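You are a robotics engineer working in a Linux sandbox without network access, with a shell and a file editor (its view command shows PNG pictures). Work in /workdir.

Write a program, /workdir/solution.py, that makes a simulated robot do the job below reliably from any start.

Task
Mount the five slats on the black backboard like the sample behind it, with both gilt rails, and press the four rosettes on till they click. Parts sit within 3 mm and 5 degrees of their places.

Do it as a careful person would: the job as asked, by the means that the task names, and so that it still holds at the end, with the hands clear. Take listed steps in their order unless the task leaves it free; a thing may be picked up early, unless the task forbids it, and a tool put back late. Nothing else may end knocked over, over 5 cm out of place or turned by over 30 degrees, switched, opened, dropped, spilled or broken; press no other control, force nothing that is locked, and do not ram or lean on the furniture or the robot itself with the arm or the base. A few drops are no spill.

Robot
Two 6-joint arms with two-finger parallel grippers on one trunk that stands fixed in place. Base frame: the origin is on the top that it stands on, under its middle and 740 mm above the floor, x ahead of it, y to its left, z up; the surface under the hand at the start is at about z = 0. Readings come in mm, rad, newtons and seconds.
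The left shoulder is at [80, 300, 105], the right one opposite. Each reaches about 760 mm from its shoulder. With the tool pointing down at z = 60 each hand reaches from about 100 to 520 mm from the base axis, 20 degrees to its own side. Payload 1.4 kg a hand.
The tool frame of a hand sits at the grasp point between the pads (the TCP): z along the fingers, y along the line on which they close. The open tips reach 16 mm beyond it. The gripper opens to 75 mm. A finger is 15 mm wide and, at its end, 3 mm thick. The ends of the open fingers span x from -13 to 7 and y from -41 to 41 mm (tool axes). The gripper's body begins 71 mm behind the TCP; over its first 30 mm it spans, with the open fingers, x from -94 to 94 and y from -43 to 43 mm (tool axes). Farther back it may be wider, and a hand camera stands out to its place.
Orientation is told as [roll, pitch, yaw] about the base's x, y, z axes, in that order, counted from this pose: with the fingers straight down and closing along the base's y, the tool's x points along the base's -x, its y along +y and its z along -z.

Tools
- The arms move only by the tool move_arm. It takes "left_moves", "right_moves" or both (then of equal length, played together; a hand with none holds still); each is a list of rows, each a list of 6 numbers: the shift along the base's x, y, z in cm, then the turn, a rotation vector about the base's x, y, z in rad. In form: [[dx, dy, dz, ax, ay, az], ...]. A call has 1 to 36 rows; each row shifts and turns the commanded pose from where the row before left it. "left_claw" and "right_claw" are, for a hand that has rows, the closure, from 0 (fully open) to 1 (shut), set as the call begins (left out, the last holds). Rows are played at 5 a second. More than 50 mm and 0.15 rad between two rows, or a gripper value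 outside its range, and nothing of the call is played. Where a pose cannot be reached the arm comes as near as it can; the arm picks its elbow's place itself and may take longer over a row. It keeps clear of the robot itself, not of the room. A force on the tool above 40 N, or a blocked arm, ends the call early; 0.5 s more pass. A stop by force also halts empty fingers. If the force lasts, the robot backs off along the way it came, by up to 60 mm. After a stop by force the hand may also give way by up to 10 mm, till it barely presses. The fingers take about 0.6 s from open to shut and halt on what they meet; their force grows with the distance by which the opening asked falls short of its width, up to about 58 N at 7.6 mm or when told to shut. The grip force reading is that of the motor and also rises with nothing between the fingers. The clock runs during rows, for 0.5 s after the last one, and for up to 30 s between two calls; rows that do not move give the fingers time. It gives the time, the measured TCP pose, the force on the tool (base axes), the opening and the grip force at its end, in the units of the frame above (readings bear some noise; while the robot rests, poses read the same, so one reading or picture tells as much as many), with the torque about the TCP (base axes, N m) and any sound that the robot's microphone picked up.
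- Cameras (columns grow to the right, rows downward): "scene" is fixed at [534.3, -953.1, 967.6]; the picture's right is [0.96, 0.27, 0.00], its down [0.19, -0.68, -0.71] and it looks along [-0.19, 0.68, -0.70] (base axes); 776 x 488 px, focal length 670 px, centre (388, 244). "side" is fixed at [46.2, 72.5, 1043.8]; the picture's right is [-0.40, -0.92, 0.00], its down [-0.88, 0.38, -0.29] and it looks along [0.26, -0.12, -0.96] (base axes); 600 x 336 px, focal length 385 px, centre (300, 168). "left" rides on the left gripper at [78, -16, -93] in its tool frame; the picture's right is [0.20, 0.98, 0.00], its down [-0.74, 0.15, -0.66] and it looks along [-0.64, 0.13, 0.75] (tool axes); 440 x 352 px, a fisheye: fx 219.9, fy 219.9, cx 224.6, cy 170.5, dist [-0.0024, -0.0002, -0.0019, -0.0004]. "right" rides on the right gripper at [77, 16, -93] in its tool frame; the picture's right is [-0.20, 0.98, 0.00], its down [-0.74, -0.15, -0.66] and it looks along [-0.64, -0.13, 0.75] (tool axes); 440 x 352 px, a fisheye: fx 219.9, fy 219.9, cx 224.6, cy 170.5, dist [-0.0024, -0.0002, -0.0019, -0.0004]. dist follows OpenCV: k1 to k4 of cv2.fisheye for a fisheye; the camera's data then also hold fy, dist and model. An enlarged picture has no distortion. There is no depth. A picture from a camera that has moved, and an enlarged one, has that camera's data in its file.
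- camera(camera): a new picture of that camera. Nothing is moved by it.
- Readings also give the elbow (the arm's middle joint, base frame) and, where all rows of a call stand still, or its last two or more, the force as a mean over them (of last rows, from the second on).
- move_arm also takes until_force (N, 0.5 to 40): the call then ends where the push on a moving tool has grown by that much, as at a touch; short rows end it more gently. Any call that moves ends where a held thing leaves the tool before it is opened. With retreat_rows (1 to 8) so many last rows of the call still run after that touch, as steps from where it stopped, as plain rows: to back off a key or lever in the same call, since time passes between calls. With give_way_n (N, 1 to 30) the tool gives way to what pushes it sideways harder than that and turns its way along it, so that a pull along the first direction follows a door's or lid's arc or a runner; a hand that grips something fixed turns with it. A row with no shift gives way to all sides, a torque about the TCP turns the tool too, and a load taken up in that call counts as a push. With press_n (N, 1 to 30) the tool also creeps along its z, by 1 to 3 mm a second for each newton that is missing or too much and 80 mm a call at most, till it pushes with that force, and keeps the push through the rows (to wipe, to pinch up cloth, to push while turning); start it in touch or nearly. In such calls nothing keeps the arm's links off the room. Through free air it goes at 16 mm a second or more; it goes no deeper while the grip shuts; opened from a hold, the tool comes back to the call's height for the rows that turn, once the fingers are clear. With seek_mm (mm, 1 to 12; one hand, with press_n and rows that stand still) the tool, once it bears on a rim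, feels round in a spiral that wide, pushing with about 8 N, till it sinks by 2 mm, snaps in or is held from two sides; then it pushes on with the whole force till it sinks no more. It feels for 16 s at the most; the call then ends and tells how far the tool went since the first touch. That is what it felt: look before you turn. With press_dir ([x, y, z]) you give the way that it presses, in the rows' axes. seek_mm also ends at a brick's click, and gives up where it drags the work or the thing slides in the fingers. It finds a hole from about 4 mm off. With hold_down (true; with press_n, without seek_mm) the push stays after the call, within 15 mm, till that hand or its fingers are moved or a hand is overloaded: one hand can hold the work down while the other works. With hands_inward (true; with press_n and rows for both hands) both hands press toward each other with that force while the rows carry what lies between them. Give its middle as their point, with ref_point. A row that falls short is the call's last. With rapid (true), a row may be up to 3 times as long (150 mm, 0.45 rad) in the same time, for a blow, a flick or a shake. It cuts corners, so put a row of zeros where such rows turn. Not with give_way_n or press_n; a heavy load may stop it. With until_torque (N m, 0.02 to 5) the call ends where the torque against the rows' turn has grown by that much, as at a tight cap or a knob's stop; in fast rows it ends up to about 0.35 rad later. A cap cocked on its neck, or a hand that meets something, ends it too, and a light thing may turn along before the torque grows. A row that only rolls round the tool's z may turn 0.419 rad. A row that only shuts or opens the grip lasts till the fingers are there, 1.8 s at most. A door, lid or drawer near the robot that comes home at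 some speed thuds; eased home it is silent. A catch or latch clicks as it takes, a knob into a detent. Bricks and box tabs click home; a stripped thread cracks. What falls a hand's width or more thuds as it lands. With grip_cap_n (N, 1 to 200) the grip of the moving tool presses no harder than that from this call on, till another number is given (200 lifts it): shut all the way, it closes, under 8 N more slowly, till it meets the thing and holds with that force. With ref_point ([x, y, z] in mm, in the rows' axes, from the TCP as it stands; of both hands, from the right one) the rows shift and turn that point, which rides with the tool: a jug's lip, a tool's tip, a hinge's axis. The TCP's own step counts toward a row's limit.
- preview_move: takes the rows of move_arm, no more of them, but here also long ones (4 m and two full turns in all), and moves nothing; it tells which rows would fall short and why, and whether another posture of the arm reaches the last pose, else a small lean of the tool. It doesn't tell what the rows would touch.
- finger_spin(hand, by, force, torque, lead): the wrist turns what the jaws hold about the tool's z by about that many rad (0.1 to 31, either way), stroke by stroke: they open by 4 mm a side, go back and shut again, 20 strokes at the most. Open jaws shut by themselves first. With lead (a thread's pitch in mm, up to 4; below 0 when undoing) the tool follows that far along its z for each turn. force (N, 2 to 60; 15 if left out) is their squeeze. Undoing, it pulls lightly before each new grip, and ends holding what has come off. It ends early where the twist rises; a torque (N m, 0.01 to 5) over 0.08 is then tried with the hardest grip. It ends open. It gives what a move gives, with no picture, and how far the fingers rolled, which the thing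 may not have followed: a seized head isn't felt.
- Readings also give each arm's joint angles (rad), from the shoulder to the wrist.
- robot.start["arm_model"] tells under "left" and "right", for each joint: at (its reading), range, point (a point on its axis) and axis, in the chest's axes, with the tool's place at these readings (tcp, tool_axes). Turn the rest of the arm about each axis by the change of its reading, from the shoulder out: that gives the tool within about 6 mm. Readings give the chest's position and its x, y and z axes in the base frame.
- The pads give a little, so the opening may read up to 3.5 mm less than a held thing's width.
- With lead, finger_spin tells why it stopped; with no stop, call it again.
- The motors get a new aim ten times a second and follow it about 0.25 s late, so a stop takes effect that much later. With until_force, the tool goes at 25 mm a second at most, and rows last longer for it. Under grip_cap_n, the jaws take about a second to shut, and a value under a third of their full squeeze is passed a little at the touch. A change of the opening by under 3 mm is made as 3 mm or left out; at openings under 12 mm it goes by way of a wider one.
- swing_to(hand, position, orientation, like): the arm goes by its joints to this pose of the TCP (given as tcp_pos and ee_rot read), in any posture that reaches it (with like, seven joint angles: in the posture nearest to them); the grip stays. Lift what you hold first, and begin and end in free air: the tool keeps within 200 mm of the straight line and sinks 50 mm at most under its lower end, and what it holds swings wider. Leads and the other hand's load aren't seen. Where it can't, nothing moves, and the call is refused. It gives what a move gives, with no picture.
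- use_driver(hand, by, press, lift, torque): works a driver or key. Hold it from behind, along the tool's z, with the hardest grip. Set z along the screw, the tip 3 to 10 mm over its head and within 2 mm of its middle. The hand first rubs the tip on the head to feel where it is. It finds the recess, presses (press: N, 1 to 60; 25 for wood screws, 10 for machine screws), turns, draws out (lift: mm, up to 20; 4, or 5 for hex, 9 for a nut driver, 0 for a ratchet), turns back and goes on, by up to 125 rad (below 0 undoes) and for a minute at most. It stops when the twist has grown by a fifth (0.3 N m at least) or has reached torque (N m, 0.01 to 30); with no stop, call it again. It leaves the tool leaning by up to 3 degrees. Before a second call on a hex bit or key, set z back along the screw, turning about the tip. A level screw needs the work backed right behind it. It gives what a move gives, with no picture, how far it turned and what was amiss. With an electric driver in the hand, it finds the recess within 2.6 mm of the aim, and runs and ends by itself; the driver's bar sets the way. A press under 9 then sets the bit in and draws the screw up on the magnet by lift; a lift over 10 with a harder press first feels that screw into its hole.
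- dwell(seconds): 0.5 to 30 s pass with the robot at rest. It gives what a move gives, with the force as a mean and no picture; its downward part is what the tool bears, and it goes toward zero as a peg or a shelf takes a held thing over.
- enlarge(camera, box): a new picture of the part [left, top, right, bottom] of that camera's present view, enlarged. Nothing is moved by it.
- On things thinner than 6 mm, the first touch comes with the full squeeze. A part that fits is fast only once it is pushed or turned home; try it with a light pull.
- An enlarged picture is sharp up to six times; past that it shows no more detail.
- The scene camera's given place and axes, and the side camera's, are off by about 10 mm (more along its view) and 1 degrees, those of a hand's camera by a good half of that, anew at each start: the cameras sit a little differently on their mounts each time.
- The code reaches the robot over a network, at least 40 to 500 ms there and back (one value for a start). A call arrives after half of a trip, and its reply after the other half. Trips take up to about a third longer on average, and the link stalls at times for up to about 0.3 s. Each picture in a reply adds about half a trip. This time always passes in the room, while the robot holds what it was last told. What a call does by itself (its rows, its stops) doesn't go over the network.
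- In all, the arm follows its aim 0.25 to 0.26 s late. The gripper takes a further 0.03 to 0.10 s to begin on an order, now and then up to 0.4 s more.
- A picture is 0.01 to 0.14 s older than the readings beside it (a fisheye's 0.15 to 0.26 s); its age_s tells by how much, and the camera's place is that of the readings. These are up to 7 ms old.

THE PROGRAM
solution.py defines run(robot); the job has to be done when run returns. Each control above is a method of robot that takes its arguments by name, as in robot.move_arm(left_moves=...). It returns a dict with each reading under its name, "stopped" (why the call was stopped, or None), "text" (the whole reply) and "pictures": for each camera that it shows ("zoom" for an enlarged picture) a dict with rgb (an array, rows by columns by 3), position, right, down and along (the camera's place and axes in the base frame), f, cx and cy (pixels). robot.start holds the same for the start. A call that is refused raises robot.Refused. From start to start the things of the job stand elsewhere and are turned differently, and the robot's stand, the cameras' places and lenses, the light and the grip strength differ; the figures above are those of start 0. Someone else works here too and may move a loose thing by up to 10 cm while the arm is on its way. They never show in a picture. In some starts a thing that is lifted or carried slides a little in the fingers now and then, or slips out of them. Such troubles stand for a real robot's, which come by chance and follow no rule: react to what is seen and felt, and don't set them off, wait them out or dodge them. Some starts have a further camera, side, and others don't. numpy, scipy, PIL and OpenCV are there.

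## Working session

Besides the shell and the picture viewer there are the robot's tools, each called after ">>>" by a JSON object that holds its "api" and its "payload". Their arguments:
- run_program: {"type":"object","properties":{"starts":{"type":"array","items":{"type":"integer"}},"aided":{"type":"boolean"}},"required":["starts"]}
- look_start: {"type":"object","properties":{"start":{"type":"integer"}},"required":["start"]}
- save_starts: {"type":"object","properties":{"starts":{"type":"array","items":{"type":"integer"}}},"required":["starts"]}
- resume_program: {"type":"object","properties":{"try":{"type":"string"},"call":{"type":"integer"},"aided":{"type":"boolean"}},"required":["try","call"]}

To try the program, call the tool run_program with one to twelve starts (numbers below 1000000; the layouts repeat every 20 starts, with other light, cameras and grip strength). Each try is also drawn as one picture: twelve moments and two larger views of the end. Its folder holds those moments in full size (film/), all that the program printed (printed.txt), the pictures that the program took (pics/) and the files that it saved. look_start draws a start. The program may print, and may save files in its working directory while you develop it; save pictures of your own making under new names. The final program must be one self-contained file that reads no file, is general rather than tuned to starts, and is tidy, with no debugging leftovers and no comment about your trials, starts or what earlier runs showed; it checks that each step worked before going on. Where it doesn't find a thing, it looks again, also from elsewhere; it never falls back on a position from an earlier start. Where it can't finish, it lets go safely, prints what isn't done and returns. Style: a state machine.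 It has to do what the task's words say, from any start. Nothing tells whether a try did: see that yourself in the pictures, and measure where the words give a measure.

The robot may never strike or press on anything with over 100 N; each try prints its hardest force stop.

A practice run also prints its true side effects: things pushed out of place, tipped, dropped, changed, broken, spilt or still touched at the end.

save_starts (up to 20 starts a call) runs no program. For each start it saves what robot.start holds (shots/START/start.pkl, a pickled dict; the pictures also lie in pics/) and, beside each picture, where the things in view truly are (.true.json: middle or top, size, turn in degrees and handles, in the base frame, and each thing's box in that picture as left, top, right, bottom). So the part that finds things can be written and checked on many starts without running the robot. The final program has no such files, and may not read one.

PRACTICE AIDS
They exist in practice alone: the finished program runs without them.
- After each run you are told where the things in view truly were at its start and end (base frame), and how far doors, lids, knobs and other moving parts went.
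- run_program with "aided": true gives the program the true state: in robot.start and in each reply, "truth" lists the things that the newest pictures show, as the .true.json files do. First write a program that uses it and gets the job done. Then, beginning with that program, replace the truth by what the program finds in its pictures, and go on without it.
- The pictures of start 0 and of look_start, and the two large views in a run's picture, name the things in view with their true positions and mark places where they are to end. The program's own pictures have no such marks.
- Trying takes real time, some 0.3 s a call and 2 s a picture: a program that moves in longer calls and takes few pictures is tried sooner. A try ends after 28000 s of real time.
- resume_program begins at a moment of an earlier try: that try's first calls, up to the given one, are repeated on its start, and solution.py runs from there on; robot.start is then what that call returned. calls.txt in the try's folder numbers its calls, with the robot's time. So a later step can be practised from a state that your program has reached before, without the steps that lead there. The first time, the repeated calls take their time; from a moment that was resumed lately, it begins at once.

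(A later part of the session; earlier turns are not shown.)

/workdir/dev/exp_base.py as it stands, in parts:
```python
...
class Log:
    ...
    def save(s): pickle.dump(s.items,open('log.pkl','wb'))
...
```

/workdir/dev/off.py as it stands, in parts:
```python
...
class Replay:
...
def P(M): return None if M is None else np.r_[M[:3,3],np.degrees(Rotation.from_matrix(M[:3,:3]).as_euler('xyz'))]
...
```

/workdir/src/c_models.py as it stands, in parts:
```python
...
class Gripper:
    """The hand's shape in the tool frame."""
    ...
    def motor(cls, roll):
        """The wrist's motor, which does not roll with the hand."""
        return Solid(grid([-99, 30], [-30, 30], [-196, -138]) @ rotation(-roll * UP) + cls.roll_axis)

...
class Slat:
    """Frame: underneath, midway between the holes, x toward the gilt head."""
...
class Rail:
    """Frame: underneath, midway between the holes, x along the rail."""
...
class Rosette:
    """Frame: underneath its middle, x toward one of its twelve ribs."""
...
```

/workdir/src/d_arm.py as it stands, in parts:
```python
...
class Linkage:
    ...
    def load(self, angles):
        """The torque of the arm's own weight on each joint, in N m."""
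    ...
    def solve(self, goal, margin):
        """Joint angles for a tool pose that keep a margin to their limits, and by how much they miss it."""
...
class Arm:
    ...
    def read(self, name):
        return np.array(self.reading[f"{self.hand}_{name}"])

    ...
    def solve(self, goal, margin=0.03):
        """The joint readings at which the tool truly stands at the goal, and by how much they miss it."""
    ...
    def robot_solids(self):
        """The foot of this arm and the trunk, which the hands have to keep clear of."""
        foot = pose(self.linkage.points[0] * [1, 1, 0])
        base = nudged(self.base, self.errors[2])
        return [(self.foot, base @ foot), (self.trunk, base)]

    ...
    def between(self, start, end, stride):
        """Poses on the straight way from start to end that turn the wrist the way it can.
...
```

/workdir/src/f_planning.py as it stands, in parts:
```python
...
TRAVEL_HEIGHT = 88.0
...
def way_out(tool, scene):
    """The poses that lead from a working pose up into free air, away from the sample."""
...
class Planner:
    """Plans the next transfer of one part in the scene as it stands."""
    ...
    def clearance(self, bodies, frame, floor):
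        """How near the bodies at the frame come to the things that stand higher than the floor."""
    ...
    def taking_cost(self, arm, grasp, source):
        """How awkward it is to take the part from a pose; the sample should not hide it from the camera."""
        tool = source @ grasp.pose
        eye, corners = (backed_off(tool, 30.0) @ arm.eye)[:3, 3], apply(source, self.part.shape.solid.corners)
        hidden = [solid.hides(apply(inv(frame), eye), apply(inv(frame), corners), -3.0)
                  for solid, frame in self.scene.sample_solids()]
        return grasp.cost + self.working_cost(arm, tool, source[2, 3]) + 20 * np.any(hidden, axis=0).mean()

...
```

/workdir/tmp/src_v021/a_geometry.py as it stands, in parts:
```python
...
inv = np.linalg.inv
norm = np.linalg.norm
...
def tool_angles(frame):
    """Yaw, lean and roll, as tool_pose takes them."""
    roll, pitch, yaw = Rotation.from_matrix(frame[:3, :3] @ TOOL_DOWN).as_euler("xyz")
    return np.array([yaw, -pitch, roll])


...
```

```bash
cd /workdir && ls runs/024_start254 && cat > tmp/d254.py <<'E'
exec(open('dev/off.py').read())
job=Replay('024_254').job(121)
for p in job.scene.parts: print(p.shape.name,P(p.pose),p.seat is not None,p.tries)
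print(P(job.scene.sample))
for a in job.arms: print(a.hand,[P(f) for s,f in a.robot_solids()])
part=[p for p in job.scene.parts if p.shape.name=='green slat'][0]
pl=Planner(job.arms,job.scene,part)
for arm in job.arms[:1]:
  for g in part.shape.grasps:
    tool=pl.start@g.pose
    angles,miss=arm.solve(tool,margin=0.08)
    above,lifted,free=way_out(tool,job.scene)
    steps=[tool,above,lifted]+arm.between(lifted,free,30.)
    hand=pl.hand+[arm.lens,Gripper.motor(angles[5])]
    print(tool[:3,3].round(),np.degrees(tool_angles(tool)).round(),'miss %.1f'%miss,[round(arm.solve(s)[1],1) for s in (lifted,free)],angles, 'tips %.1f'%min(pl.clearance(pl.tips,s,4) for s in steps),'hand %.1f'%min(pl.clearance(hand,s,0) for s in steps),pl.taking_cost(arm,g,pl.start), 'held', pl.clearance([part.shape.solid],free@inv(g.pose),TRAVEL_HEIGHT-20))
print(job.arms[0].linkage.limits)
E
python tmp/d254.py
```

```text
calls.txt
film
film.png
job_058_choose.pkl
job_076_choose.pkl
job_096_choose.pkl
job_113_choose.pkl
job_121_choose.pkl
job_122_choose.pkl
job_123_choose.pkl
job_124_choose.pkl
job_125_choose.pkl
job_143_choose.pkl
job_148_choose.pkl
job_149_choose.pkl
job_150_choose.pkl
job_151_choose.pkl
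job_152_choose.pkl
job_153_choose.pkl
job_154_choose.pkl
job_155_choose.pkl
job_156_choose.pkl
log.pkl
ov
pics
printed.txt
solution.py
start.pkl
trace.txt
red slat [  0.   108.    20.     0.     0.     0.01] True 0
orange slat [   0.   -108.     20.      0.      0.      0.14] True 0
blue slat [ 0.   54.   20.    0.    0.    0.31] True 0
green slat [-96. 306.   0.   0.   0.  12.] False 0
purple slat [  -6. -222.    0.    0.    0.    6.] False 0
gilt rail [ 178.94 -174.01    0.      0.      0.     90.  ] False 0
gilt rail [206.29 238.75   0.     0.     0.    87.  ] False 0
rosette [ 234.59 -266.76    0.      0.      0.      0.  ] False 0
rosette [ 274.78 -220.39    0.      0.      0.      0.  ] False 0
rosette [305.13 251.11   0.     0.     0.     0.  ] False 0
rosette [337.51 208.22   0.     0.     0.     0.  ] False 0
[243.62  -0.6    0.     0.     0.    -0.07]
left [array([-217.42,  313.52,    1.31,   -0.04,   -0.62,   -0.64]), array([-280.69,   14.32,    0.87,   -0.04,   -0.62,   -0.64])]
right [array([-256.2 , -289.71,    3.76,   -0.59,   -0.78,   -0.81]), array([-311.79,   11.19,   -0.12,   -0.59,   -0.78,   -0.81])]
[-85. 308.  18.] [12. -0.  0.] miss 0.0 [np.float64(0.0), np.float64(0.0)] [-0.02 -0.29  2.5   0.85  1.57  0.21] tips 15.0 hand -7.6 inf held -13.485642476698175
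[-87. 308.  18.] [12. 10. -0.] miss 0.0 [np.float64(0.0), np.float64(0.0)] [ 0.02 -0.5   2.6   0.79  1.61  0.24] tips 15.0 hand -16.3 inf held -16.573863186551364
[-89. 308.  17.] [12. 20. -0.] miss 0.0 [np.float64(0.0), np.float64(0.0)] [ 0.08 -0.74  2.7   0.76  1.67  0.29] tips 15.0 hand -19.9 inf held -20.065950148039562
[-83. 309.  19.] [ 12. -10.   0.] miss 0.0 [np.float64(0.0), np.float64(0.0)] [-0.05 -0.08  2.39  0.93  1.54  0.18] tips 15.0 hand 4.2 8.961295781853849 held -10.442199819761719
[-83. 309.  18.] [-168.   -0.    0.] miss 49.6 [np.float64(47.0), np.float64(47.2)] [ 0.87 -0.83  2.76  1.14  1.7  -1.96] tips 15.0 hand -22.1 inf held -13.485642476698175
[-81. 309.  18.] [-168.   10.    0.] miss 69.0 [np.float64(67.8), np.float64(68.0)] [ 0.82 -0.69  2.7   1.14  1.6  -1.96] tips 15.0 hand -8.0 inf held -10.378157758059501
[-80. 309.  17.] [-168.   20.    0.] miss 88.5 [np.float64(88.7), np.float64(88.9)] [ 0.78 -0.55  2.64  1.14  1.52 -1.96] tips 15.0 hand 5.9 inf held -6.848497455781292
[-85. 308.  19.] [-168.  -10.    0.] miss 30.6 [np.float64(26.3), np.float64(26.6)] [ 0.91 -0.98  2.82  1.16  1.8  -1.96] tips 15.0 hand -38.3 inf held -16.529454483256515
[-107.  304.   18.] [12. -0.  0.] miss 0.0 [np.float64(0.0), np.float64(0.0)] [ 0.01 -0.39  2.56  0.89  1.57  0.23] tips 15.0 hand -16.1 inf held -13.485642476698175
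[-109.  303.   18.] [12. 10. -0.] miss 0.0 [np.float64(0.0), np.float64(0.0)] [ 0.06 -0.62  2.65  0.86  1.62  0.28] tips 15.0 hand -19.8 inf held -16.573863186551364
[-110.  303.   17.] [12. 20. -0.] miss 0.0 [np.float64(0.0), np.float64(0.0)] [ 0.15 -0.87  2.73  0.86  1.69  0.35] tips 15.0 hand -23.2 inf held -20.065950148039562
[-105.  304.   19.] [ 12. -10.   0.] miss 0.0 [np.float64(0.0), np.float64(0.0)] [-0.03 -0.17  2.46  0.94  1.54  0.2 ] tips 15.0 hand -7.6 inf held -10.442199819761719
[-105.  304.   18.] [-168.   -0.    0.] miss 35.2 [np.float64(33.0), np.float64(33.5)] [ 0.9  -0.93  2.76  1.23  1.66 -1.96] tips 7.8 hand -41.4 inf held -13.485642476698175
[-103.  305.   18.] [-168.   10.    0.] miss 55.3 [np.float64(54.7), np.float64(55.2)] [ 0.86 -0.79  2.72  1.21  1.56 -1.96] tips 15.0 hand -29.4 inf held -10.378157758059501
[-101.  305.   17.] [-168.   20.    0.] miss 75.6 [np.float64(76.6), np.float64(77.1)] [ 0.82 -0.65  2.67  1.2   1.48 -1.96] tips 15.0 hand -13.5 inf held -6.848497455781292
[-107.  304.   19.] [-168.  -10.    0.] miss 15.4 [np.float64(11.5), np.float64(12.3)] [ 0.94 -1.07  2.81  1.25  1.76 -1.96] tips 4.9 hand -50.5 inf held -16.529454483256515
[-68. 312.  18.] [12. -0.  0.] miss 0.0 [np.float64(0.0), np.float64(0.0)] [-0.04 -0.21  2.44  0.83  1.57  0.19] tips 15.0 hand 1.8 inf held -13.485642476698175
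[-69. 312.  18.] [12. 10. -0.] miss 0.0 [np.float64(0.0), np.float64(0.0)] [-0.01 -0.41  2.56  0.74  1.61  0.22] tips 15.0 hand -9.3 inf held -16.573863186551364
[-71. 311.  17.] [12. 20. -0.] miss 0.0 [np.float64(0.0), np.float64(0.0)] [ 0.04 -0.64  2.67  0.68  1.66  0.26] tips 15.0 hand -16.6 inf held -20.065950148039562
[-66. 312.  19.] [ 12. -10.   0.] miss 0.0 [np.float64(0.0), np.float64(0.0)] [-0.06 -0.01  2.32  0.92  1.55  0.17] tips 15.0 hand 15.0 2.8 held -10.442199819761719
[-66. 312.  18.] [-168.   -0.    0.] miss 61.1 [np.float64(58.1), np.float64(58.3)] [ 0.84 -0.75  2.74  1.08  1.73 -1.96] tips 15.0 hand -4.9 inf held -13.485642476698175
[-64. 313.  18.] [-168.   10.    0.] miss 79.7 [np.float64(78.0), np.float64(78.2)] [ 0.78 -0.6   2.67  1.08  1.63 -1.96] tips 15.0 hand 6.5 inf held -10.378157758059515
[-62. 313.  17.] [-168.   20.    0.] miss 98.5 [np.float64(98.0), np.float64(98.2)] [ 0.73 -0.46  2.6   1.1   1.54 -1.96] tips 15.0 hand 15.0 inf held -6.848497455781292
[-68. 312.  19.] [-168.  -10.    0.] miss 42.8 [np.float64(38.2), np.float64(38.4)] [ 0.89 -0.89  2.81  1.08  1.83 -1.96] tips 15.0 hand -22.5 inf held -16.529454483256515
[-53. 315.  18.] [12. -0.  0.] miss 0.0 [np.float64(0.0), np.float64(0.0)] [-0.05 -0.15  2.39  0.81  1.57  0.18] tips 15.0 hand 11.2 3.9606208385233934 held -13.485642476698175
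[-55. 315.  18.] [12. 10. -0.] miss 0.0 [np.float64(0.0), np.float64(0.0)] [-0.02 -0.34  2.51  0.71  1.6   0.2 ] tips 15.0 hand -1.3 inf held -16.573863186551336
[-57. 314.  17.] [12. 20. -0.] miss 0.0 [np.float64(0.0), np.float64(0.0)] [ 0.02 -0.55  2.64  0.63  1.65  0.23] tips 15.0 hand -11.7 inf held -20.065950148039562
[-51. 316.  19.] [ 12. -10.   0.] miss 0.0 [np.float64(0.0), np.float64(0.0)] [-0.07  0.04  2.27  0.92  1.55  0.16] tips 15.0 hand 15.0 4.3 held -10.442199819761719
[-51. 316.  18.] [-168.   -0.    0.] miss 70.4 [np.float64(67.0), np.float64(67.2)] [ 0.8  -0.67  2.73  1.02  1.75 -1.96] tips 15.0 hand 5.9 inf held -13.485642476698175
[-49. 316.  18.] [-168.   10.    0.] miss 88.3 [np.float64(86.1), np.float64(86.3)] [ 0.75 -0.52  2.65  1.04  1.66 -1.96] tips 15.0 hand 15.0 inf held -10.378157758059501
[-47. 316.  17.] [-168.   20.    0.] miss 106.4 [np.float64(105.3), np.float64(105.5)] [ 0.69 -0.38  2.56  1.06  1.57 -1.96] tips 15.0 hand 15.0 inf held -6.848497455781292
[-53. 315.  19.] [-168.  -10.    0.] miss 52.8 [np.float64(47.9), np.float64(48.1)] [ 0.86 -0.81  2.81  1.01  1.85 -1.96] tips 15.0 hand -9.2 inf held -16.529454483256515
[-38. 318.  18.] [12. -0.  0.] miss 0.0 [np.float64(0.0), np.float64(0.0)] [-0.06 -0.09  2.34  0.81  1.57  0.17] tips 15.0 hand 15.0 4.8 held -13.485642476698175
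[-40. 318.  18.] [12. 10. -0.] miss 0.0 [np.float64(0.0), np.float64(0.0)] [-0.04 -0.28  2.47  0.69  1.6   0.19] tips 15.0 hand 6.5 10.51666062629359 held -16.573863186551336
[-42. 317.  17.] [12. 20. -0.] miss 0.0 [np.float64(0.0), np.float64(0.0)] [-0.   -0.48  2.6   0.59  1.64  0.21] tips 15.0 hand -3.7 inf held -20.065950148039562
[-36. 319.  19.] [ 12. -10.   0.] miss 0.0 [np.float64(0.0), np.float64(0.0)] [-0.08  0.1   2.21  0.93  1.55  0.15] tips 15.0 hand 15.0 5.8 held -10.442199819761719
[-36. 319.  18.] [-168.   -0.    0.] miss 79.3 [np.float64(75.5), np.float64(75.7)] [ 0.77 -0.58  2.7   0.96  1.77 -1.96] tips 15.0 hand 15.0 inf held -13.485642476698175
[-34. 319.  18.] [-168.   10.    0.] miss 96.5 [np.float64(93.9), np.float64(94.0)] [ 0.71 -0.44  2.61  1.    1.68 -1.96] tips 15.0 hand 15.0 inf held -10.378157758059501
[-33. 319.  17.] [-168.   20.    0.] miss 113.9 [np.float64(112.2), np.float64(112.3)] [ 0.65 -0.3   2.52  1.04  1.59 -1.96] tips 15.0 hand 15.0 inf held -6.848497455781292
[-38. 318.  19.] [-168.  -10.    0.] miss 62.5 [np.float64(57.2), np.float64(57.5)] [ 0.83 -0.73  2.79  0.94  1.87 -1.96] tips 15.0 hand 3.9 inf held -16.529454483256515
[-19. 322.  18.] [12. -0.  0.] miss 0.0 [np.float64(0.0), np.float64(0.0)] [-0.07 -0.01  2.27  0.8   1.57  0.16] tips 15.0 hand 15.0 6.8 held -13.485642476698175
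[-21. 322.  18.] [12. 10. -0.] miss 0.0 [np.float64(0.0), np.float64(0.0)] [-0.05 -0.19  2.41  0.67  1.6   0.17] tips 15.0 hand 15.0 7.8 held -16.573863186551364
[-22. 322.  17.] [12. 20. -0.] miss 0.0 [np.float64(0.0), np.float64(0.0)] [-0.03 -0.38  2.55  0.54  1.63  0.19] tips 15.0 hand 8.6 11.204643972083892 held -20.065950148039562
[-17. 323.  19.] [ 12. -10.   0.] miss 0.0 [np.float64(0.0), np.float64(0.0)] [-0.09  0.17  2.13  0.94  1.55  0.14] tips 15.0 hand 15.0 7.8 held -10.44219981976169
[-17. 323.  18.] [-168.   -0.    0.] miss 90.7 [np.float64(86.4), np.float64(86.5)] [ 0.72 -0.47  2.66  0.9   1.79 -1.96] tips 15.0 hand 15.0 inf held -13.485642476698175
[-15. 323.  18.] [-168.   10.    0.] miss 106.8 [np.float64(103.5), np.float64(103.6)] [ 0.66 -0.33  2.56  0.95  1.7  -1.96] tips 15.0 hand 15.0 inf held -10.378157758059515
[-13. 324.  17.] [-168.   20.    0.] miss 123.1 [np.float64(120.6), np.float64(120.7)] [ 0.6  -0.19  2.45  1.02  1.61 -1.96] tips 15.0 hand 15.0 inf held -6.848497455781292
[-19. 322.  19.] [-168.  -10.    0.] miss 74.9 [np.float64(69.3), np.float64(69.4)] [ 0.78 -0.6   2.76  0.85  1.9  -1.96] tips 15.0 hand 13.3 inf held -16.529454483256515
[[-2.58 -1.54  0.62 -1.54  0.03 -2.06]
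 [ 3.02  2.06  3.05  1.54  3.11  2.06]]
```

```bash
cd /workdir && ls runs/024_start254/film runs/024_start254/pics | head -60; cat dev/sum.sh; cat dev/hooks.py
```

```text
runs/024_start254/film:
00_0s.png
01_22s.png
02_50s.png
03_70s.png
04_96s.png
05_118s.png
06_156s.png
07_188s.png
08_239s.png
09_287s.png
10_361s.png
11_407s.png

runs/024_start254/pics:
000_left.json
000_left.png
000_right.json
000_right.png
000_scene.json
000_scene.png
000_side.json
000_side.png
005_left.json
005_left.png
006_left.json
006_left.png
009_left.json
009_left.png
012_left.json
012_left.png
015_left.json
015_left.png
018_left.json
018_left.png
021_left.json
021_left.png
024_left.json
024_left.png
027_left.json
027_left.png
030_left.json
030_left.png
033_left.json
033_left.png
036_left.json
036_left.png
039_left.json
039_left.png
041_left.json
041_left.png
046_right.json
046_right.png
047_right.json
047_right.png
050_right.json
050_right.png
053_right.json
053_right.png
056_right.json
#!/bin/bash
# usage: sum.sh RUN : one line per transfer
f=$(ls -d /workdir/runs/${1/_/_start}* | head -1)/trace.txt
python - $f <<'P'
import sys,re
out=[];cur=''
for l in open(sys.argv[1]):
    m=re.match(r'\[(\d+) (\d+)s\] (.*)',l.rstrip())
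    if not m: out.append(l.rstrip()); continue
    i,t,s=m.groups(); s=re.sub(r'\s+',' ',s.replace('array','')).strip()
    w=s.split(' ')[0]
    if w=='CHOOSE':
        out.append(cur);cur=f'{i}'
    elif w=='plan':
        n=re.findall(r'-?\d+\.?\d*',s)
        name=s.split(' ')[1]
        cur+=f' {name} NONE' if 'None' in s else f" {name} {'L' if 'left' in s else 'R'}({float(n[0]):.0f},{float(n[1]):.0f} y{float(n[3]):.0f} l{float(n[4]):.0f})->({float(n[6]):.0f},{float(n[7]):.0f} y{float(n[12]):.0f}){'' if 'True' in s else '~'} c{n[-1]}:"
    elif w.isupper(): cur+=' '+{'APPROACH':'Ap','GRASP':'G','CARRY':'C','ALIGN':'Al','LOWER':'Lo','PRESS':'Pr','RELEASE':'Re'}.get(w,w)
    elif w=='note': cur+='!' if 'SEATED' in s else ''
    elif w=='find': cur+=' f'+s.split('=')[-1]
    elif w=='measure' and 'None' in s: cur+='?'
    elif w=='register' and 'False' in s: cur+='r'
    elif w=='board' and 'False' in s: cur+=' B?'
    elif w=='sample': cur+=' '+s[7:].replace("'",'')
    elif w=='misses': cur+='.'
    elif w=='mv':
        h=re.findall(r'heard: ([a-z, ]+)',s)
        if h: cur+='<'+h[0].strip()+'>'
        if re.search('stopped|reach|short',s) and 'sank' not in s: cur+='{'+s[s.rfind(']')+1:][:90]+'}' if 'first touch' not in s else '{'+s[s.find('first touch')+12:][:110]+'}'
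    elif w=='Traceback': out.append(s)
out.append(cur+f' end {t}s');print('\n'.join(o for o in out if o))
P


# ---- development hooks (not part of the final program) ----
import sys as _sys, pickle as _pk, os as _os, time as _time, traceback as _tb
np.set_printoptions(precision=2, suppress=True, linewidth=220)
_F = open('trace.txt', 'w'); _os.makedirs('ov', exist_ok=True)
class _Log:
    def __init__(s, robot):
        s.r = robot; s.start = robot.start; s.items = [('start', {}, robot.start)]; s.Refused = robot.Refused; s.t = 0
    def __getattr__(s, n):
        def f(**k):
            r = getattr(s.r, n)(**k); s.items.append((n, k, r)); s.t = r.get('time_s', s.t)
            if n == 'move_arm':
                odd = [l for l in r['text'].split('\n') if not any(l.startswith(p) for p in ('time_s', 'left_', 'right_', 'chest', 'head pan', 'left joints allow', 'right joints allow'))]
                h = 'left' if 'left_moves' in k else 'right'
                _say('   mv', h[0], len(k[h + '_moves']), {a: b for a, b in k.items() if 'moves' not in a}, r[h + '_tcp_pos'], 'w', r[h + '_width'], 'F', r.get(h + '_mean force'), r['stopped'] or '', ' | '.join(odd))
            return r
        return f
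_R = [None]
def _say(*a):
    print(f'[{len(_R[0].items) - 1} {_R[0].t:.0f}s]', *a, file=_F); _F.flush()
def _p(M): return None if M is None else np.r_[M[:3, 3], np.degrees(Rotation.from_matrix(M[:3, :3]).as_euler('xyz'))]
def _draw(p, o):
    sc = 2 if p.fisheye is not None else 1.6
    im = cv2.resize(np.clip(p.rgb * 1.2, 0, 255).astype('u1'), None, fx=sc, fy=sc, interpolation=cv2.INTER_CUBIC)
    for u in p.project(o.points):
        if np.abs(u).max() < 3000: cv2.circle(im, tuple(np.round(((u + .5) * sc - .5) * 8).astype(int)), 7, (0, 255, 255), -1, cv2.LINE_AA, 3)
    return im
_fo = fit_outline; _n = [0]; _sup = []
def fit_outline(pictures, outline_for, *a, **k):
    f = _fo(pictures, outline_for, *a, **k); o = outline_for(f.pose).moved(f.pose); _n[0] += 1
    if len(o.points): cv2.imwrite(f'ov/{len(_R[0].items) - 1:03d}_{_n[0]:03d}.jpg', np.hstack([_draw(p, o)[:704] for p in pictures])[..., ::-1])
    _sup.append(int(100 * f.support)); _say('      fit', _n[0], round(f.support, 2), f.count); return f
def _wrap(cls, name, after):
    g = getattr(cls, name)
    def f(self, *a, **k):
        pre = getattr(self, 'tool', None) if cls is View else None
        n = len(_sup); r = g(self, *a, **k); self._k = len(_sup) - n; after(self, r, pre, *a); return r
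    setattr(cls, name, f)
_wrap(View, 'measure', lambda s, r, pre, part, guess, *a: _say('    measure', part.shape.name, _p(r), 'd', None if r is None else _p(inv(guess) @ r), 'sup', _sup[len(_sup) - s._k:]))
_wrap(View, 'register', lambda s, r, pre, *a: _say('    register', r, _sup[-1], s.tool[:3, 3] - pre[:3, 3], np.degrees(rotation_vector(s.tool @ inv(pre)))))
_wrap(View, 'find_backboard', lambda s, r, pre, *a: _say('    board', r, s.tool[:3, 3] - pre[:3, 3], np.degrees(rotation_vector(s.tool @ inv(pre)))))
_wrap(View, 'read_sample', lambda s, r, pre: _say('    sample', r, _p(s.scene.sample)))
_wrap(Arm, 'calibrate', lambda s, r, pre, *a: _say('    calib', np.std([twist_between(s.tool_at(q, s.errors) @ s.eye, c) * [1, 1, 1, 57, 57, 57] for q, c in s.sightings], axis=0), 'eye', s.eye[:3, 3] - s.told_eye[:3, 3], 'mount', s.errors[3, :3], 'base', _p(nudged(s.base, s.errors[2]))))
_wrap(TableMap, 'find', lambda s, r, pre, part: (_say('    find', part.shape.name, _p(r[0]), f'likeness={100*r[1]:.0f}'), cv2.imwrite(f'ov/{len(_R[0].items) - 1:03d}_map.png', s.colours[::-1, ::-1, ::-1].astype('u1'))))
_wrap(Job, 'note_place', lambda s, r, pre, part, f: _say('    note', part.shape.name, 'SEATED' if part.seat is not None else 'loose'))
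_wrap(Planner, 'next_transfer', lambda s, r, pre: _say('    plan', s.part.shape.name, r and (r.arm.hand, 'pick', (s.part.pose @ r.grasp.pose)[:3, 3], np.degrees(tool_angles(s.part.pose @ r.grasp.pose)), 'to', _p(r.target), np.degrees(tool_angles(r.target @ r.grasp.pose)), r.seat is not None, round(float(r.cost), 1))))
_hm = hole_misses
def hole_misses(*a):
    r = _hm(*a)
    if _sys._getframe(1).f_code.co_name in ('align', 'lower', 'still_home'): _say('    misses', (apply(a[1], a[0].holes) - apply(a[2], a[0].holes)).ravel())
    return r
for _s in State:
    if _s is not State.DONE:
        def _mk(name, g):
            def f(self):
                t = _time.process_time(); _say(name.upper(), self.part.shape.name if self.part else '')
                keep = [(a, a.robot) for a in self.arms]
                if name in _SAVE:
                    for a, _ in keep: a.robot = None
                    _pk.dump(_dump(self), open(f'job_{len(_R[0].items) - 1:03d}_{name}.pkl', 'wb'))
                    for a, r in keep: a.robot = r
                r = g(self)
                if _STOP(self, name, r): return State.DONE
                return r
            return f
        setattr(Job, _s.name.lower(), _mk(_s.name.lower(), getattr(Job, _s.name.lower())))
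def _dump(job):
    return dict(arms=[{k: v for k, v in vars(a).items() if k in ('base', 'errors', 'eye', 'told_eye', 'sightings', 'gains')} for a in job.arms], sample=job.scene.sample,
                parts=[(p.shape.name, p.seats, p.pose, p.seat) for p in job.scene.parts], start={k: v for k, v in _START[0].items() if k != 'pictures'})
_SAVE = ('choose',); _START = [None]
def _STOP(job, name, nxt): return False
def run(robot):
    R = _R[0] = _Log(robot); _START[0] = robot.start
    try:
        if _RESUME:
            d = _pk.load(open(_RESUME, 'rb')); _START[0] = d['start']
            pics = _pk.load(open(_os.path.dirname(_RESUME) + '/start.pkl', 'rb'))
            R.start = pics; job = Job(R); job.parked = set()
            for a, v in zip(job.arms, d['arms']): vars(a).update(v); a.set_opening(a.opening); a.reading = R.items[-1][2]
            job.scene.sample = d['sample']
            job.scene.parts = [Part(Slat(n.split()[0]) if 'slat' in n else Rail() if 'rail' in n else Rosette(), *rest) for n, *rest in d['parts']]
            for p in job.scene.parts: p.clicked = p.shape.pressed and p.seat is not None
            _pk.dump(pics, open('start.pkl', 'wb'))
            state = State.CHOOSE
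            while state is not State.DONE: state = getattr(job, state.name.lower())()
        else:
            _pk.dump(dict(robot.start), open('start.pkl', 'wb')); Job(R).run()
    except Exception:
        _say(_tb.format_exc()); print(_tb.format_exc())
    finally:
        _pk.dump(R.items, open('log.pkl', 'wb'))
_RESUME = None
```

View /workdir/runs/024_start254/film.png

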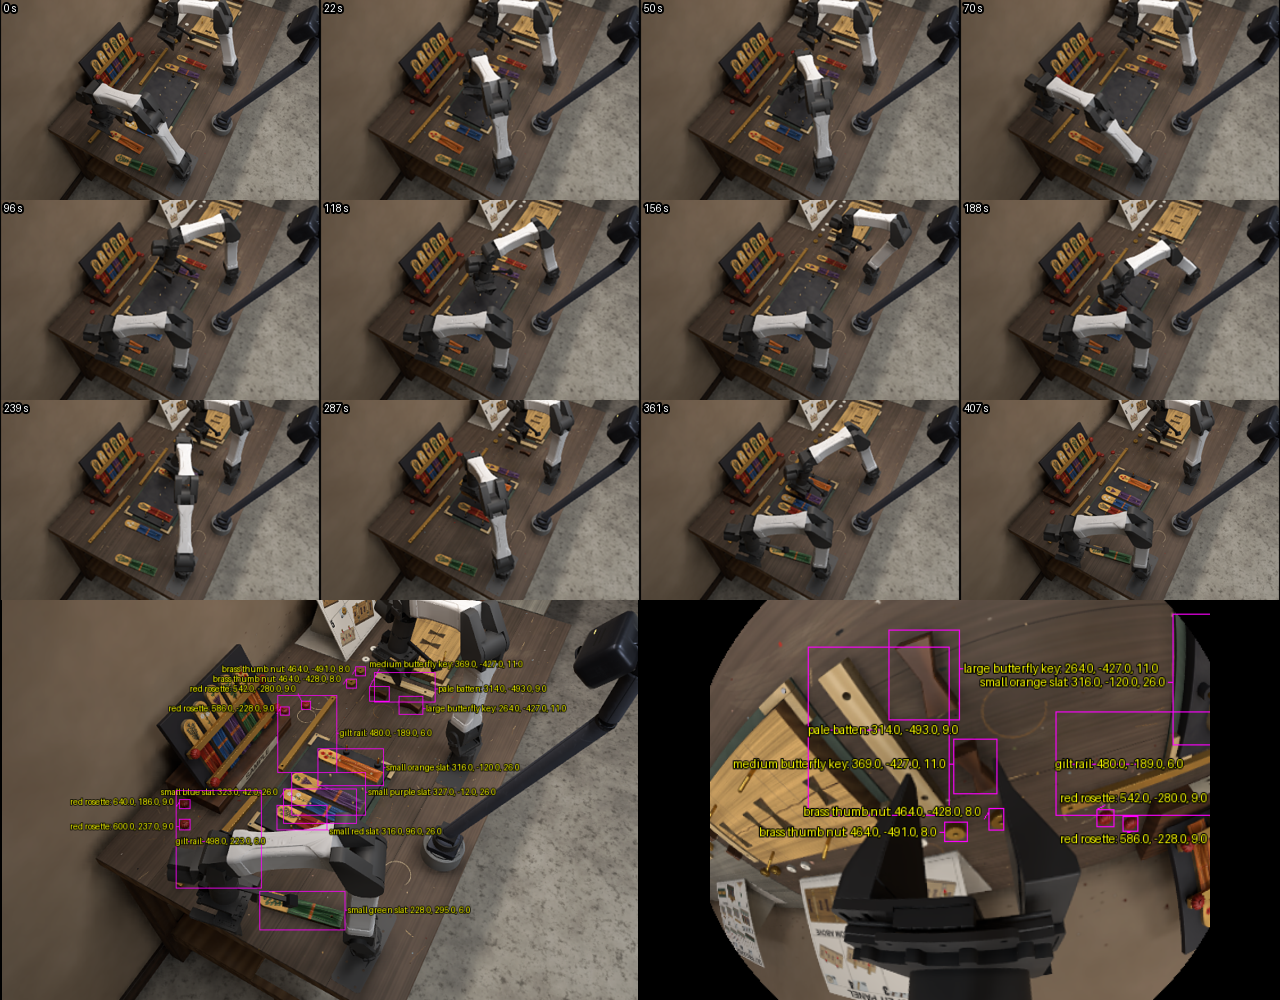

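```bash
cd /workdir && python -c "
from PIL import Image
import glob
a=Image.open('runs/024_start254/film/00_0s.png');print(a.size)
b=Image.open('runs/024_start254/film/08_239s.png')
w,h=a.size
c=a.crop((int(w*.3),int(h*.65),int(w*.7),h)).resize((640,int(640*.35*h/(.4*w))),Image.LANCZOS)
d=b.crop((int(w*.3),int(h*.65),int(w*.7),h)).resize(c.size,Image.LANCZOS)
e=Image.open('runs/024_start254/pics/041_left.png').resize((640,512))
f=Image.open('runs/024_start254/pics/000_side.png');print(f.size)
o=Image.new('RGB',(1280,c.size[1]+512));o.paste(c,(0,0));o.paste(d,(640,0));o.paste(e,(0,c.size[1]));o.paste(f,(640,c.size[1]));o=o.point(lambda v:min(255,v*1.4));o.save('tmp/foot.png')
"; dev/sum.sh 024_254; dev/sum.sh 022_254 | head -12
```

```text
(640, 400)
(600, 336)
 SURVEY [red, blue, purple, green, orange] [243.62 -0.6 0. 0. 0. -0.07] f87 f90 f83 f81 f79 f95 f94 f100 f100 f95 f38
58 red R(-8,-306 y0 l20)->(0,108 y0) c3.2: Ap G C Al... Lo. Re!
76 orange L(52,312 y0 l20)->(0,-108 y0) c2.3: Ap G C Al... Lo. Re!
96 blue L(8,216 y0 l-0)->(0,54 y0) c3.1: Ap G C Al.. Lo. Re!
113 green L(-52,382 y6 l-0)->(0,-54 y0) c5.0: Ap? SEARCH f47 f81
121 green NONE SEARCH f81
122 green NONE SEARCH f82
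123 green NONE SEARCH f82
124 green NONE SEARCH f81
125 purple R(3,-221 y6 l10)->(0,0 y0) c4.5: Ap G C Al... Lo. Re!
143 green NONE SEARCH f25 f81
148 green NONE SEARCH f82
149 green NONE SEARCH f81
150 green NONE SEARCH f82
151 green NONE SEARCH f82
152 green NONE SEARCH f82
153 green NONE SEARCH f82
154 green NONE SEARCH f82
155 green NONE SEARCH f82
156 FINISH end 407s
 SURVEY [red, blue, purple, green, orange] [243.99 0.34 0. 0. 0. -0.36] f86 f90 f81 f81 f79 f95 f81 f100 f100 f97 f42
58 red R(-8,-306 y0 l20)->(0,108 y0) c3.3: Ap G C Al.... Lo. Re!
77 orange L(49,312 y0 l20)->(0,-108 y0) c2.3: Ap G C Al... Lo. Re!
98 blue L(8,214 y6 l-0)->(0,54 y0) c3.1: Ap G C Al... Lo. Re!
116 green L(-52,382 y6 l-0)->(0,-54 y0) c5.0: Ap G C Al.... Lo. Re!
137 purple R(3,-219 y0 l10)->(0,0 y0) c4.5: Ap G C Al.. Lo. Re!
156 INSPECT.....
160 gilt L(207,317 y-93 l-0)->(-48,0 y-90) c0.1: Ap G C Al.... Lo. Re!
200 gilt R(170,-257 y90 l10)->(48,0 y90) c2.8: Ap
207 gilt R(184,-260 y90 l10)->(48,0 y90) c4.0: Ap G C Al.... Lo. Re!
243 INSPECT..
247 rosette R(253,-223 y0 l20)->(-48,148 y60) c3.7: Ap? SEARCH f80
```

View /workdir/tmp/foot.png

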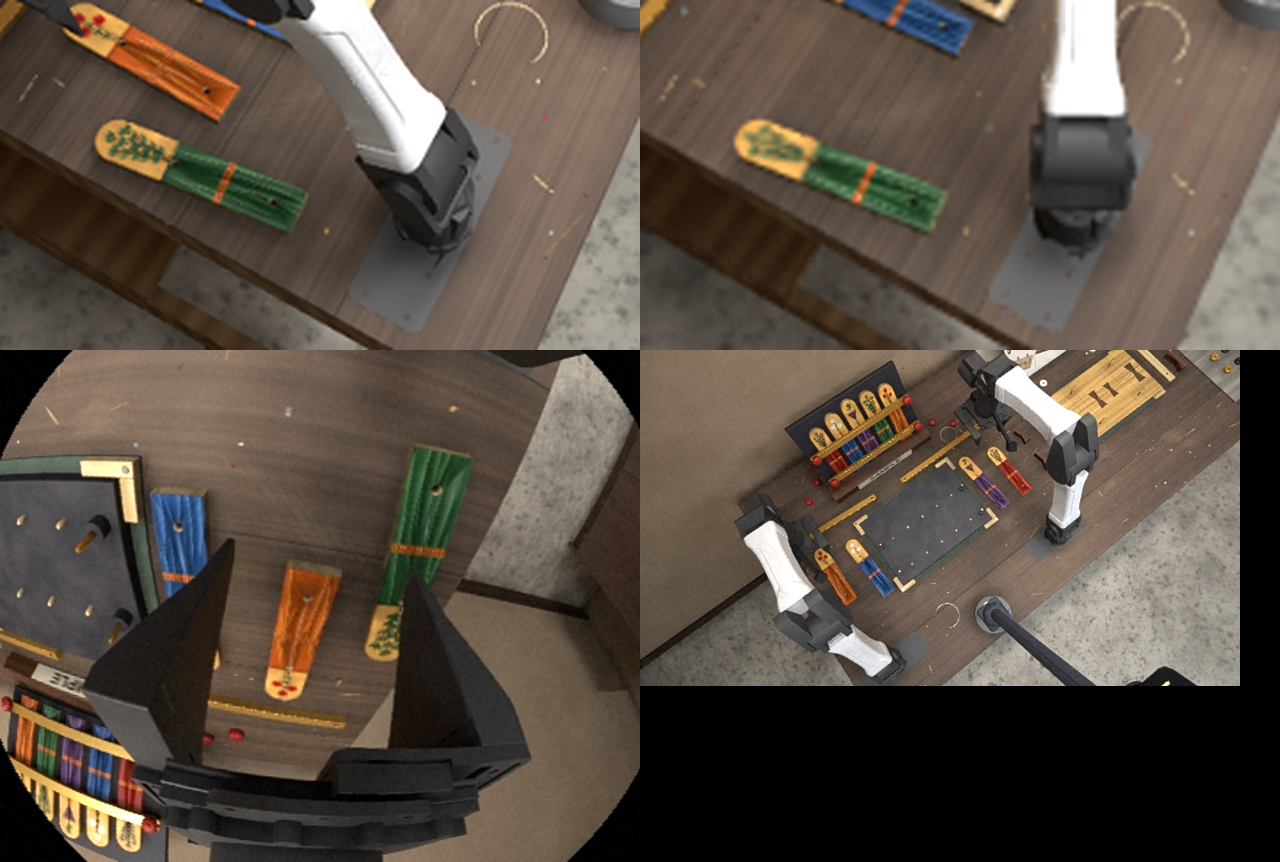

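```bash
cd /workdir && cat > tmp/moved.py <<'E'
exec(open('dev/off.py').read())
import os
for d in sorted(glob.glob('runs/0*_start*')):
    fs=sorted(glob.glob(d+'/job_*_choose.pkl'),key=lambda f:int(f.split('_')[-2]))
    if len(fs)<3: continue
    prev=None;out=[]
    for f in fs:
        try: s=pickle.load(open(f,'rb'))['parts']
        except Exception as e: break
        if prev and len(prev)==len(s):
            for a,b in zip(prev,s):
                if a[2] is not None and b[2] is not None and b[3] is None and a[3] is None:
                    dd=norm((a[2]-b[2])[:2,3])
                    stop=any(norm((b[2]-st)[:2,3])<12 for st in Slat.stops+Rail.stops+Rosette.stops)
                    if dd>15 and not stop: out.append(f"{a[0][:5]} {P(a[2])[[0,1,5]].round()}->{P(b[2])[[0,1,5]].round()} d{dd:.0f}")
        prev=s
    print(d[5:],len(fs),'; '.join(out))
E
python tmp/moved.py; nproc
```

```text
008_start17 6 
010_start17 26 purpl [  30. -231.    6.]->[ -39. -222.   12.] d70; roset [234. 267.   0.]->[210. 135.   0.] d134
014_start17 23 roset [225. 153.   0.]->[222. 138.   0.] d15
016_start17 12 roset [234. 267.   0.]->[ 50. 148.   0.] d219; roset [225. 153.   0.]->[ 328. -230.    0.] d397; roset [ 328. -230.    0.]->[231. 142.   0.] d385
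018_start1 17 
018_start3 21 orang [-51. 297.   1.]->[-96. 297.   0.] d45
019_start11 17 
019_start13 21 gilt  [ 201. -215.   87.]->[-47.   1.  90.] d330
019_start15 20 
019_start2 20 
019_start7 22 roset [348. 193.   0.]->[375. 184.   0.] d28; roset [375. 184.   0.]->[356. 207.   0.] d30
019_start8 20 orang [-81. 303.   0.]->[ -3. 303.   0.] d78; gilt  [ 201. -182.   90.]->[48.  5. 90.] d242
020_start100 22 gilt  [ 203. -225.   91.]->[ 203. -189.   93.] d35
020_start124 20 
020_start145 19 
020_start189 21 gilt  [213. 198.  93.]->[51. -1. 91.] d256; roset [ 277. -322.    0.]->[ 293. -324.    0.] d15
020_start212 17 
021_start100 16 
021_start166 18 roset [ 144. -230.    0.]->[  94. -210.    0.] d53
021_start230 23 gilt  [207. 232.  87.]->[166. 187.   0.] d61; gilt  [153. 190.   0.]->[173. 186.   0.] d20; gilt  [163. 188.   1.]->[  39. -473.    0.] d673; gilt  [  39. -473.    0.]->[173. 186.   0.] d672; gilt  [173. 186.   0.]->[  45. -473.    0.] d671; gilt  [  45. -473.    0.]->[ -14. -563.    0.] d108; gilt  [ -14. -563.    0.]->[  19. -565.    0.] d34; gilt  [  19. -565.    0.]->[179. 186.   0.] d767; gilt  [179. 186.   0.]->[  27. -473.    0.] d676; gilt  [  27. -473.    0.]->[ -15. -562.    0.] d99
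021_start254 36 gilt  [ 184. -124.   91.]->[ 196. -187.   90.] d65; roset [ 216. -270.    0.]->[ 294. -215.    0.] d96; roset [ 253. -224.    0.]->[ 248. -270.    0.] d47; roset [315. 256.   0.]->[279. 257.   0.] d36; roset [346. 199.  -0.]->[366. 180.   0.] d28; roset [366. 180.   0.]->[327. 207.   0.] d48; roset [327. 207.   0.]->[358. 179.   0.] d41
021_start276 19 
021_start298 18 
021_start319 18 
021_start337 19 
022_start230 19 roset [ 327. -202.    0.]->[  99. -241.  -30.] d231
022_start254 31 roset [ 259. -223.    0.]->[ 248. -264.    0.] d42; roset [ 222. -270.    0.]->[ 285. -218.    0.] d81
022_start402 30 green [-54. 396.   0.]->[-69. 330.   0.] d68
022_start427 19 
022_start453 22 gilt  [ 203. -223.   87.]->[-48.  27.  90.] d355
022_start464 23 
024_start254 19 green [-63. 381.   6.]->[-96. 306.  12.] d82
024_start402 18 
024_start507 19 
024_start530 18 gilt  [ 197. -211.   90.]->[-48.  36.  90.] d348
024_start561 16 
024_start588 18 blue  [-12. 243.   0.]->[ 15. 315.   0.] d77
2
```

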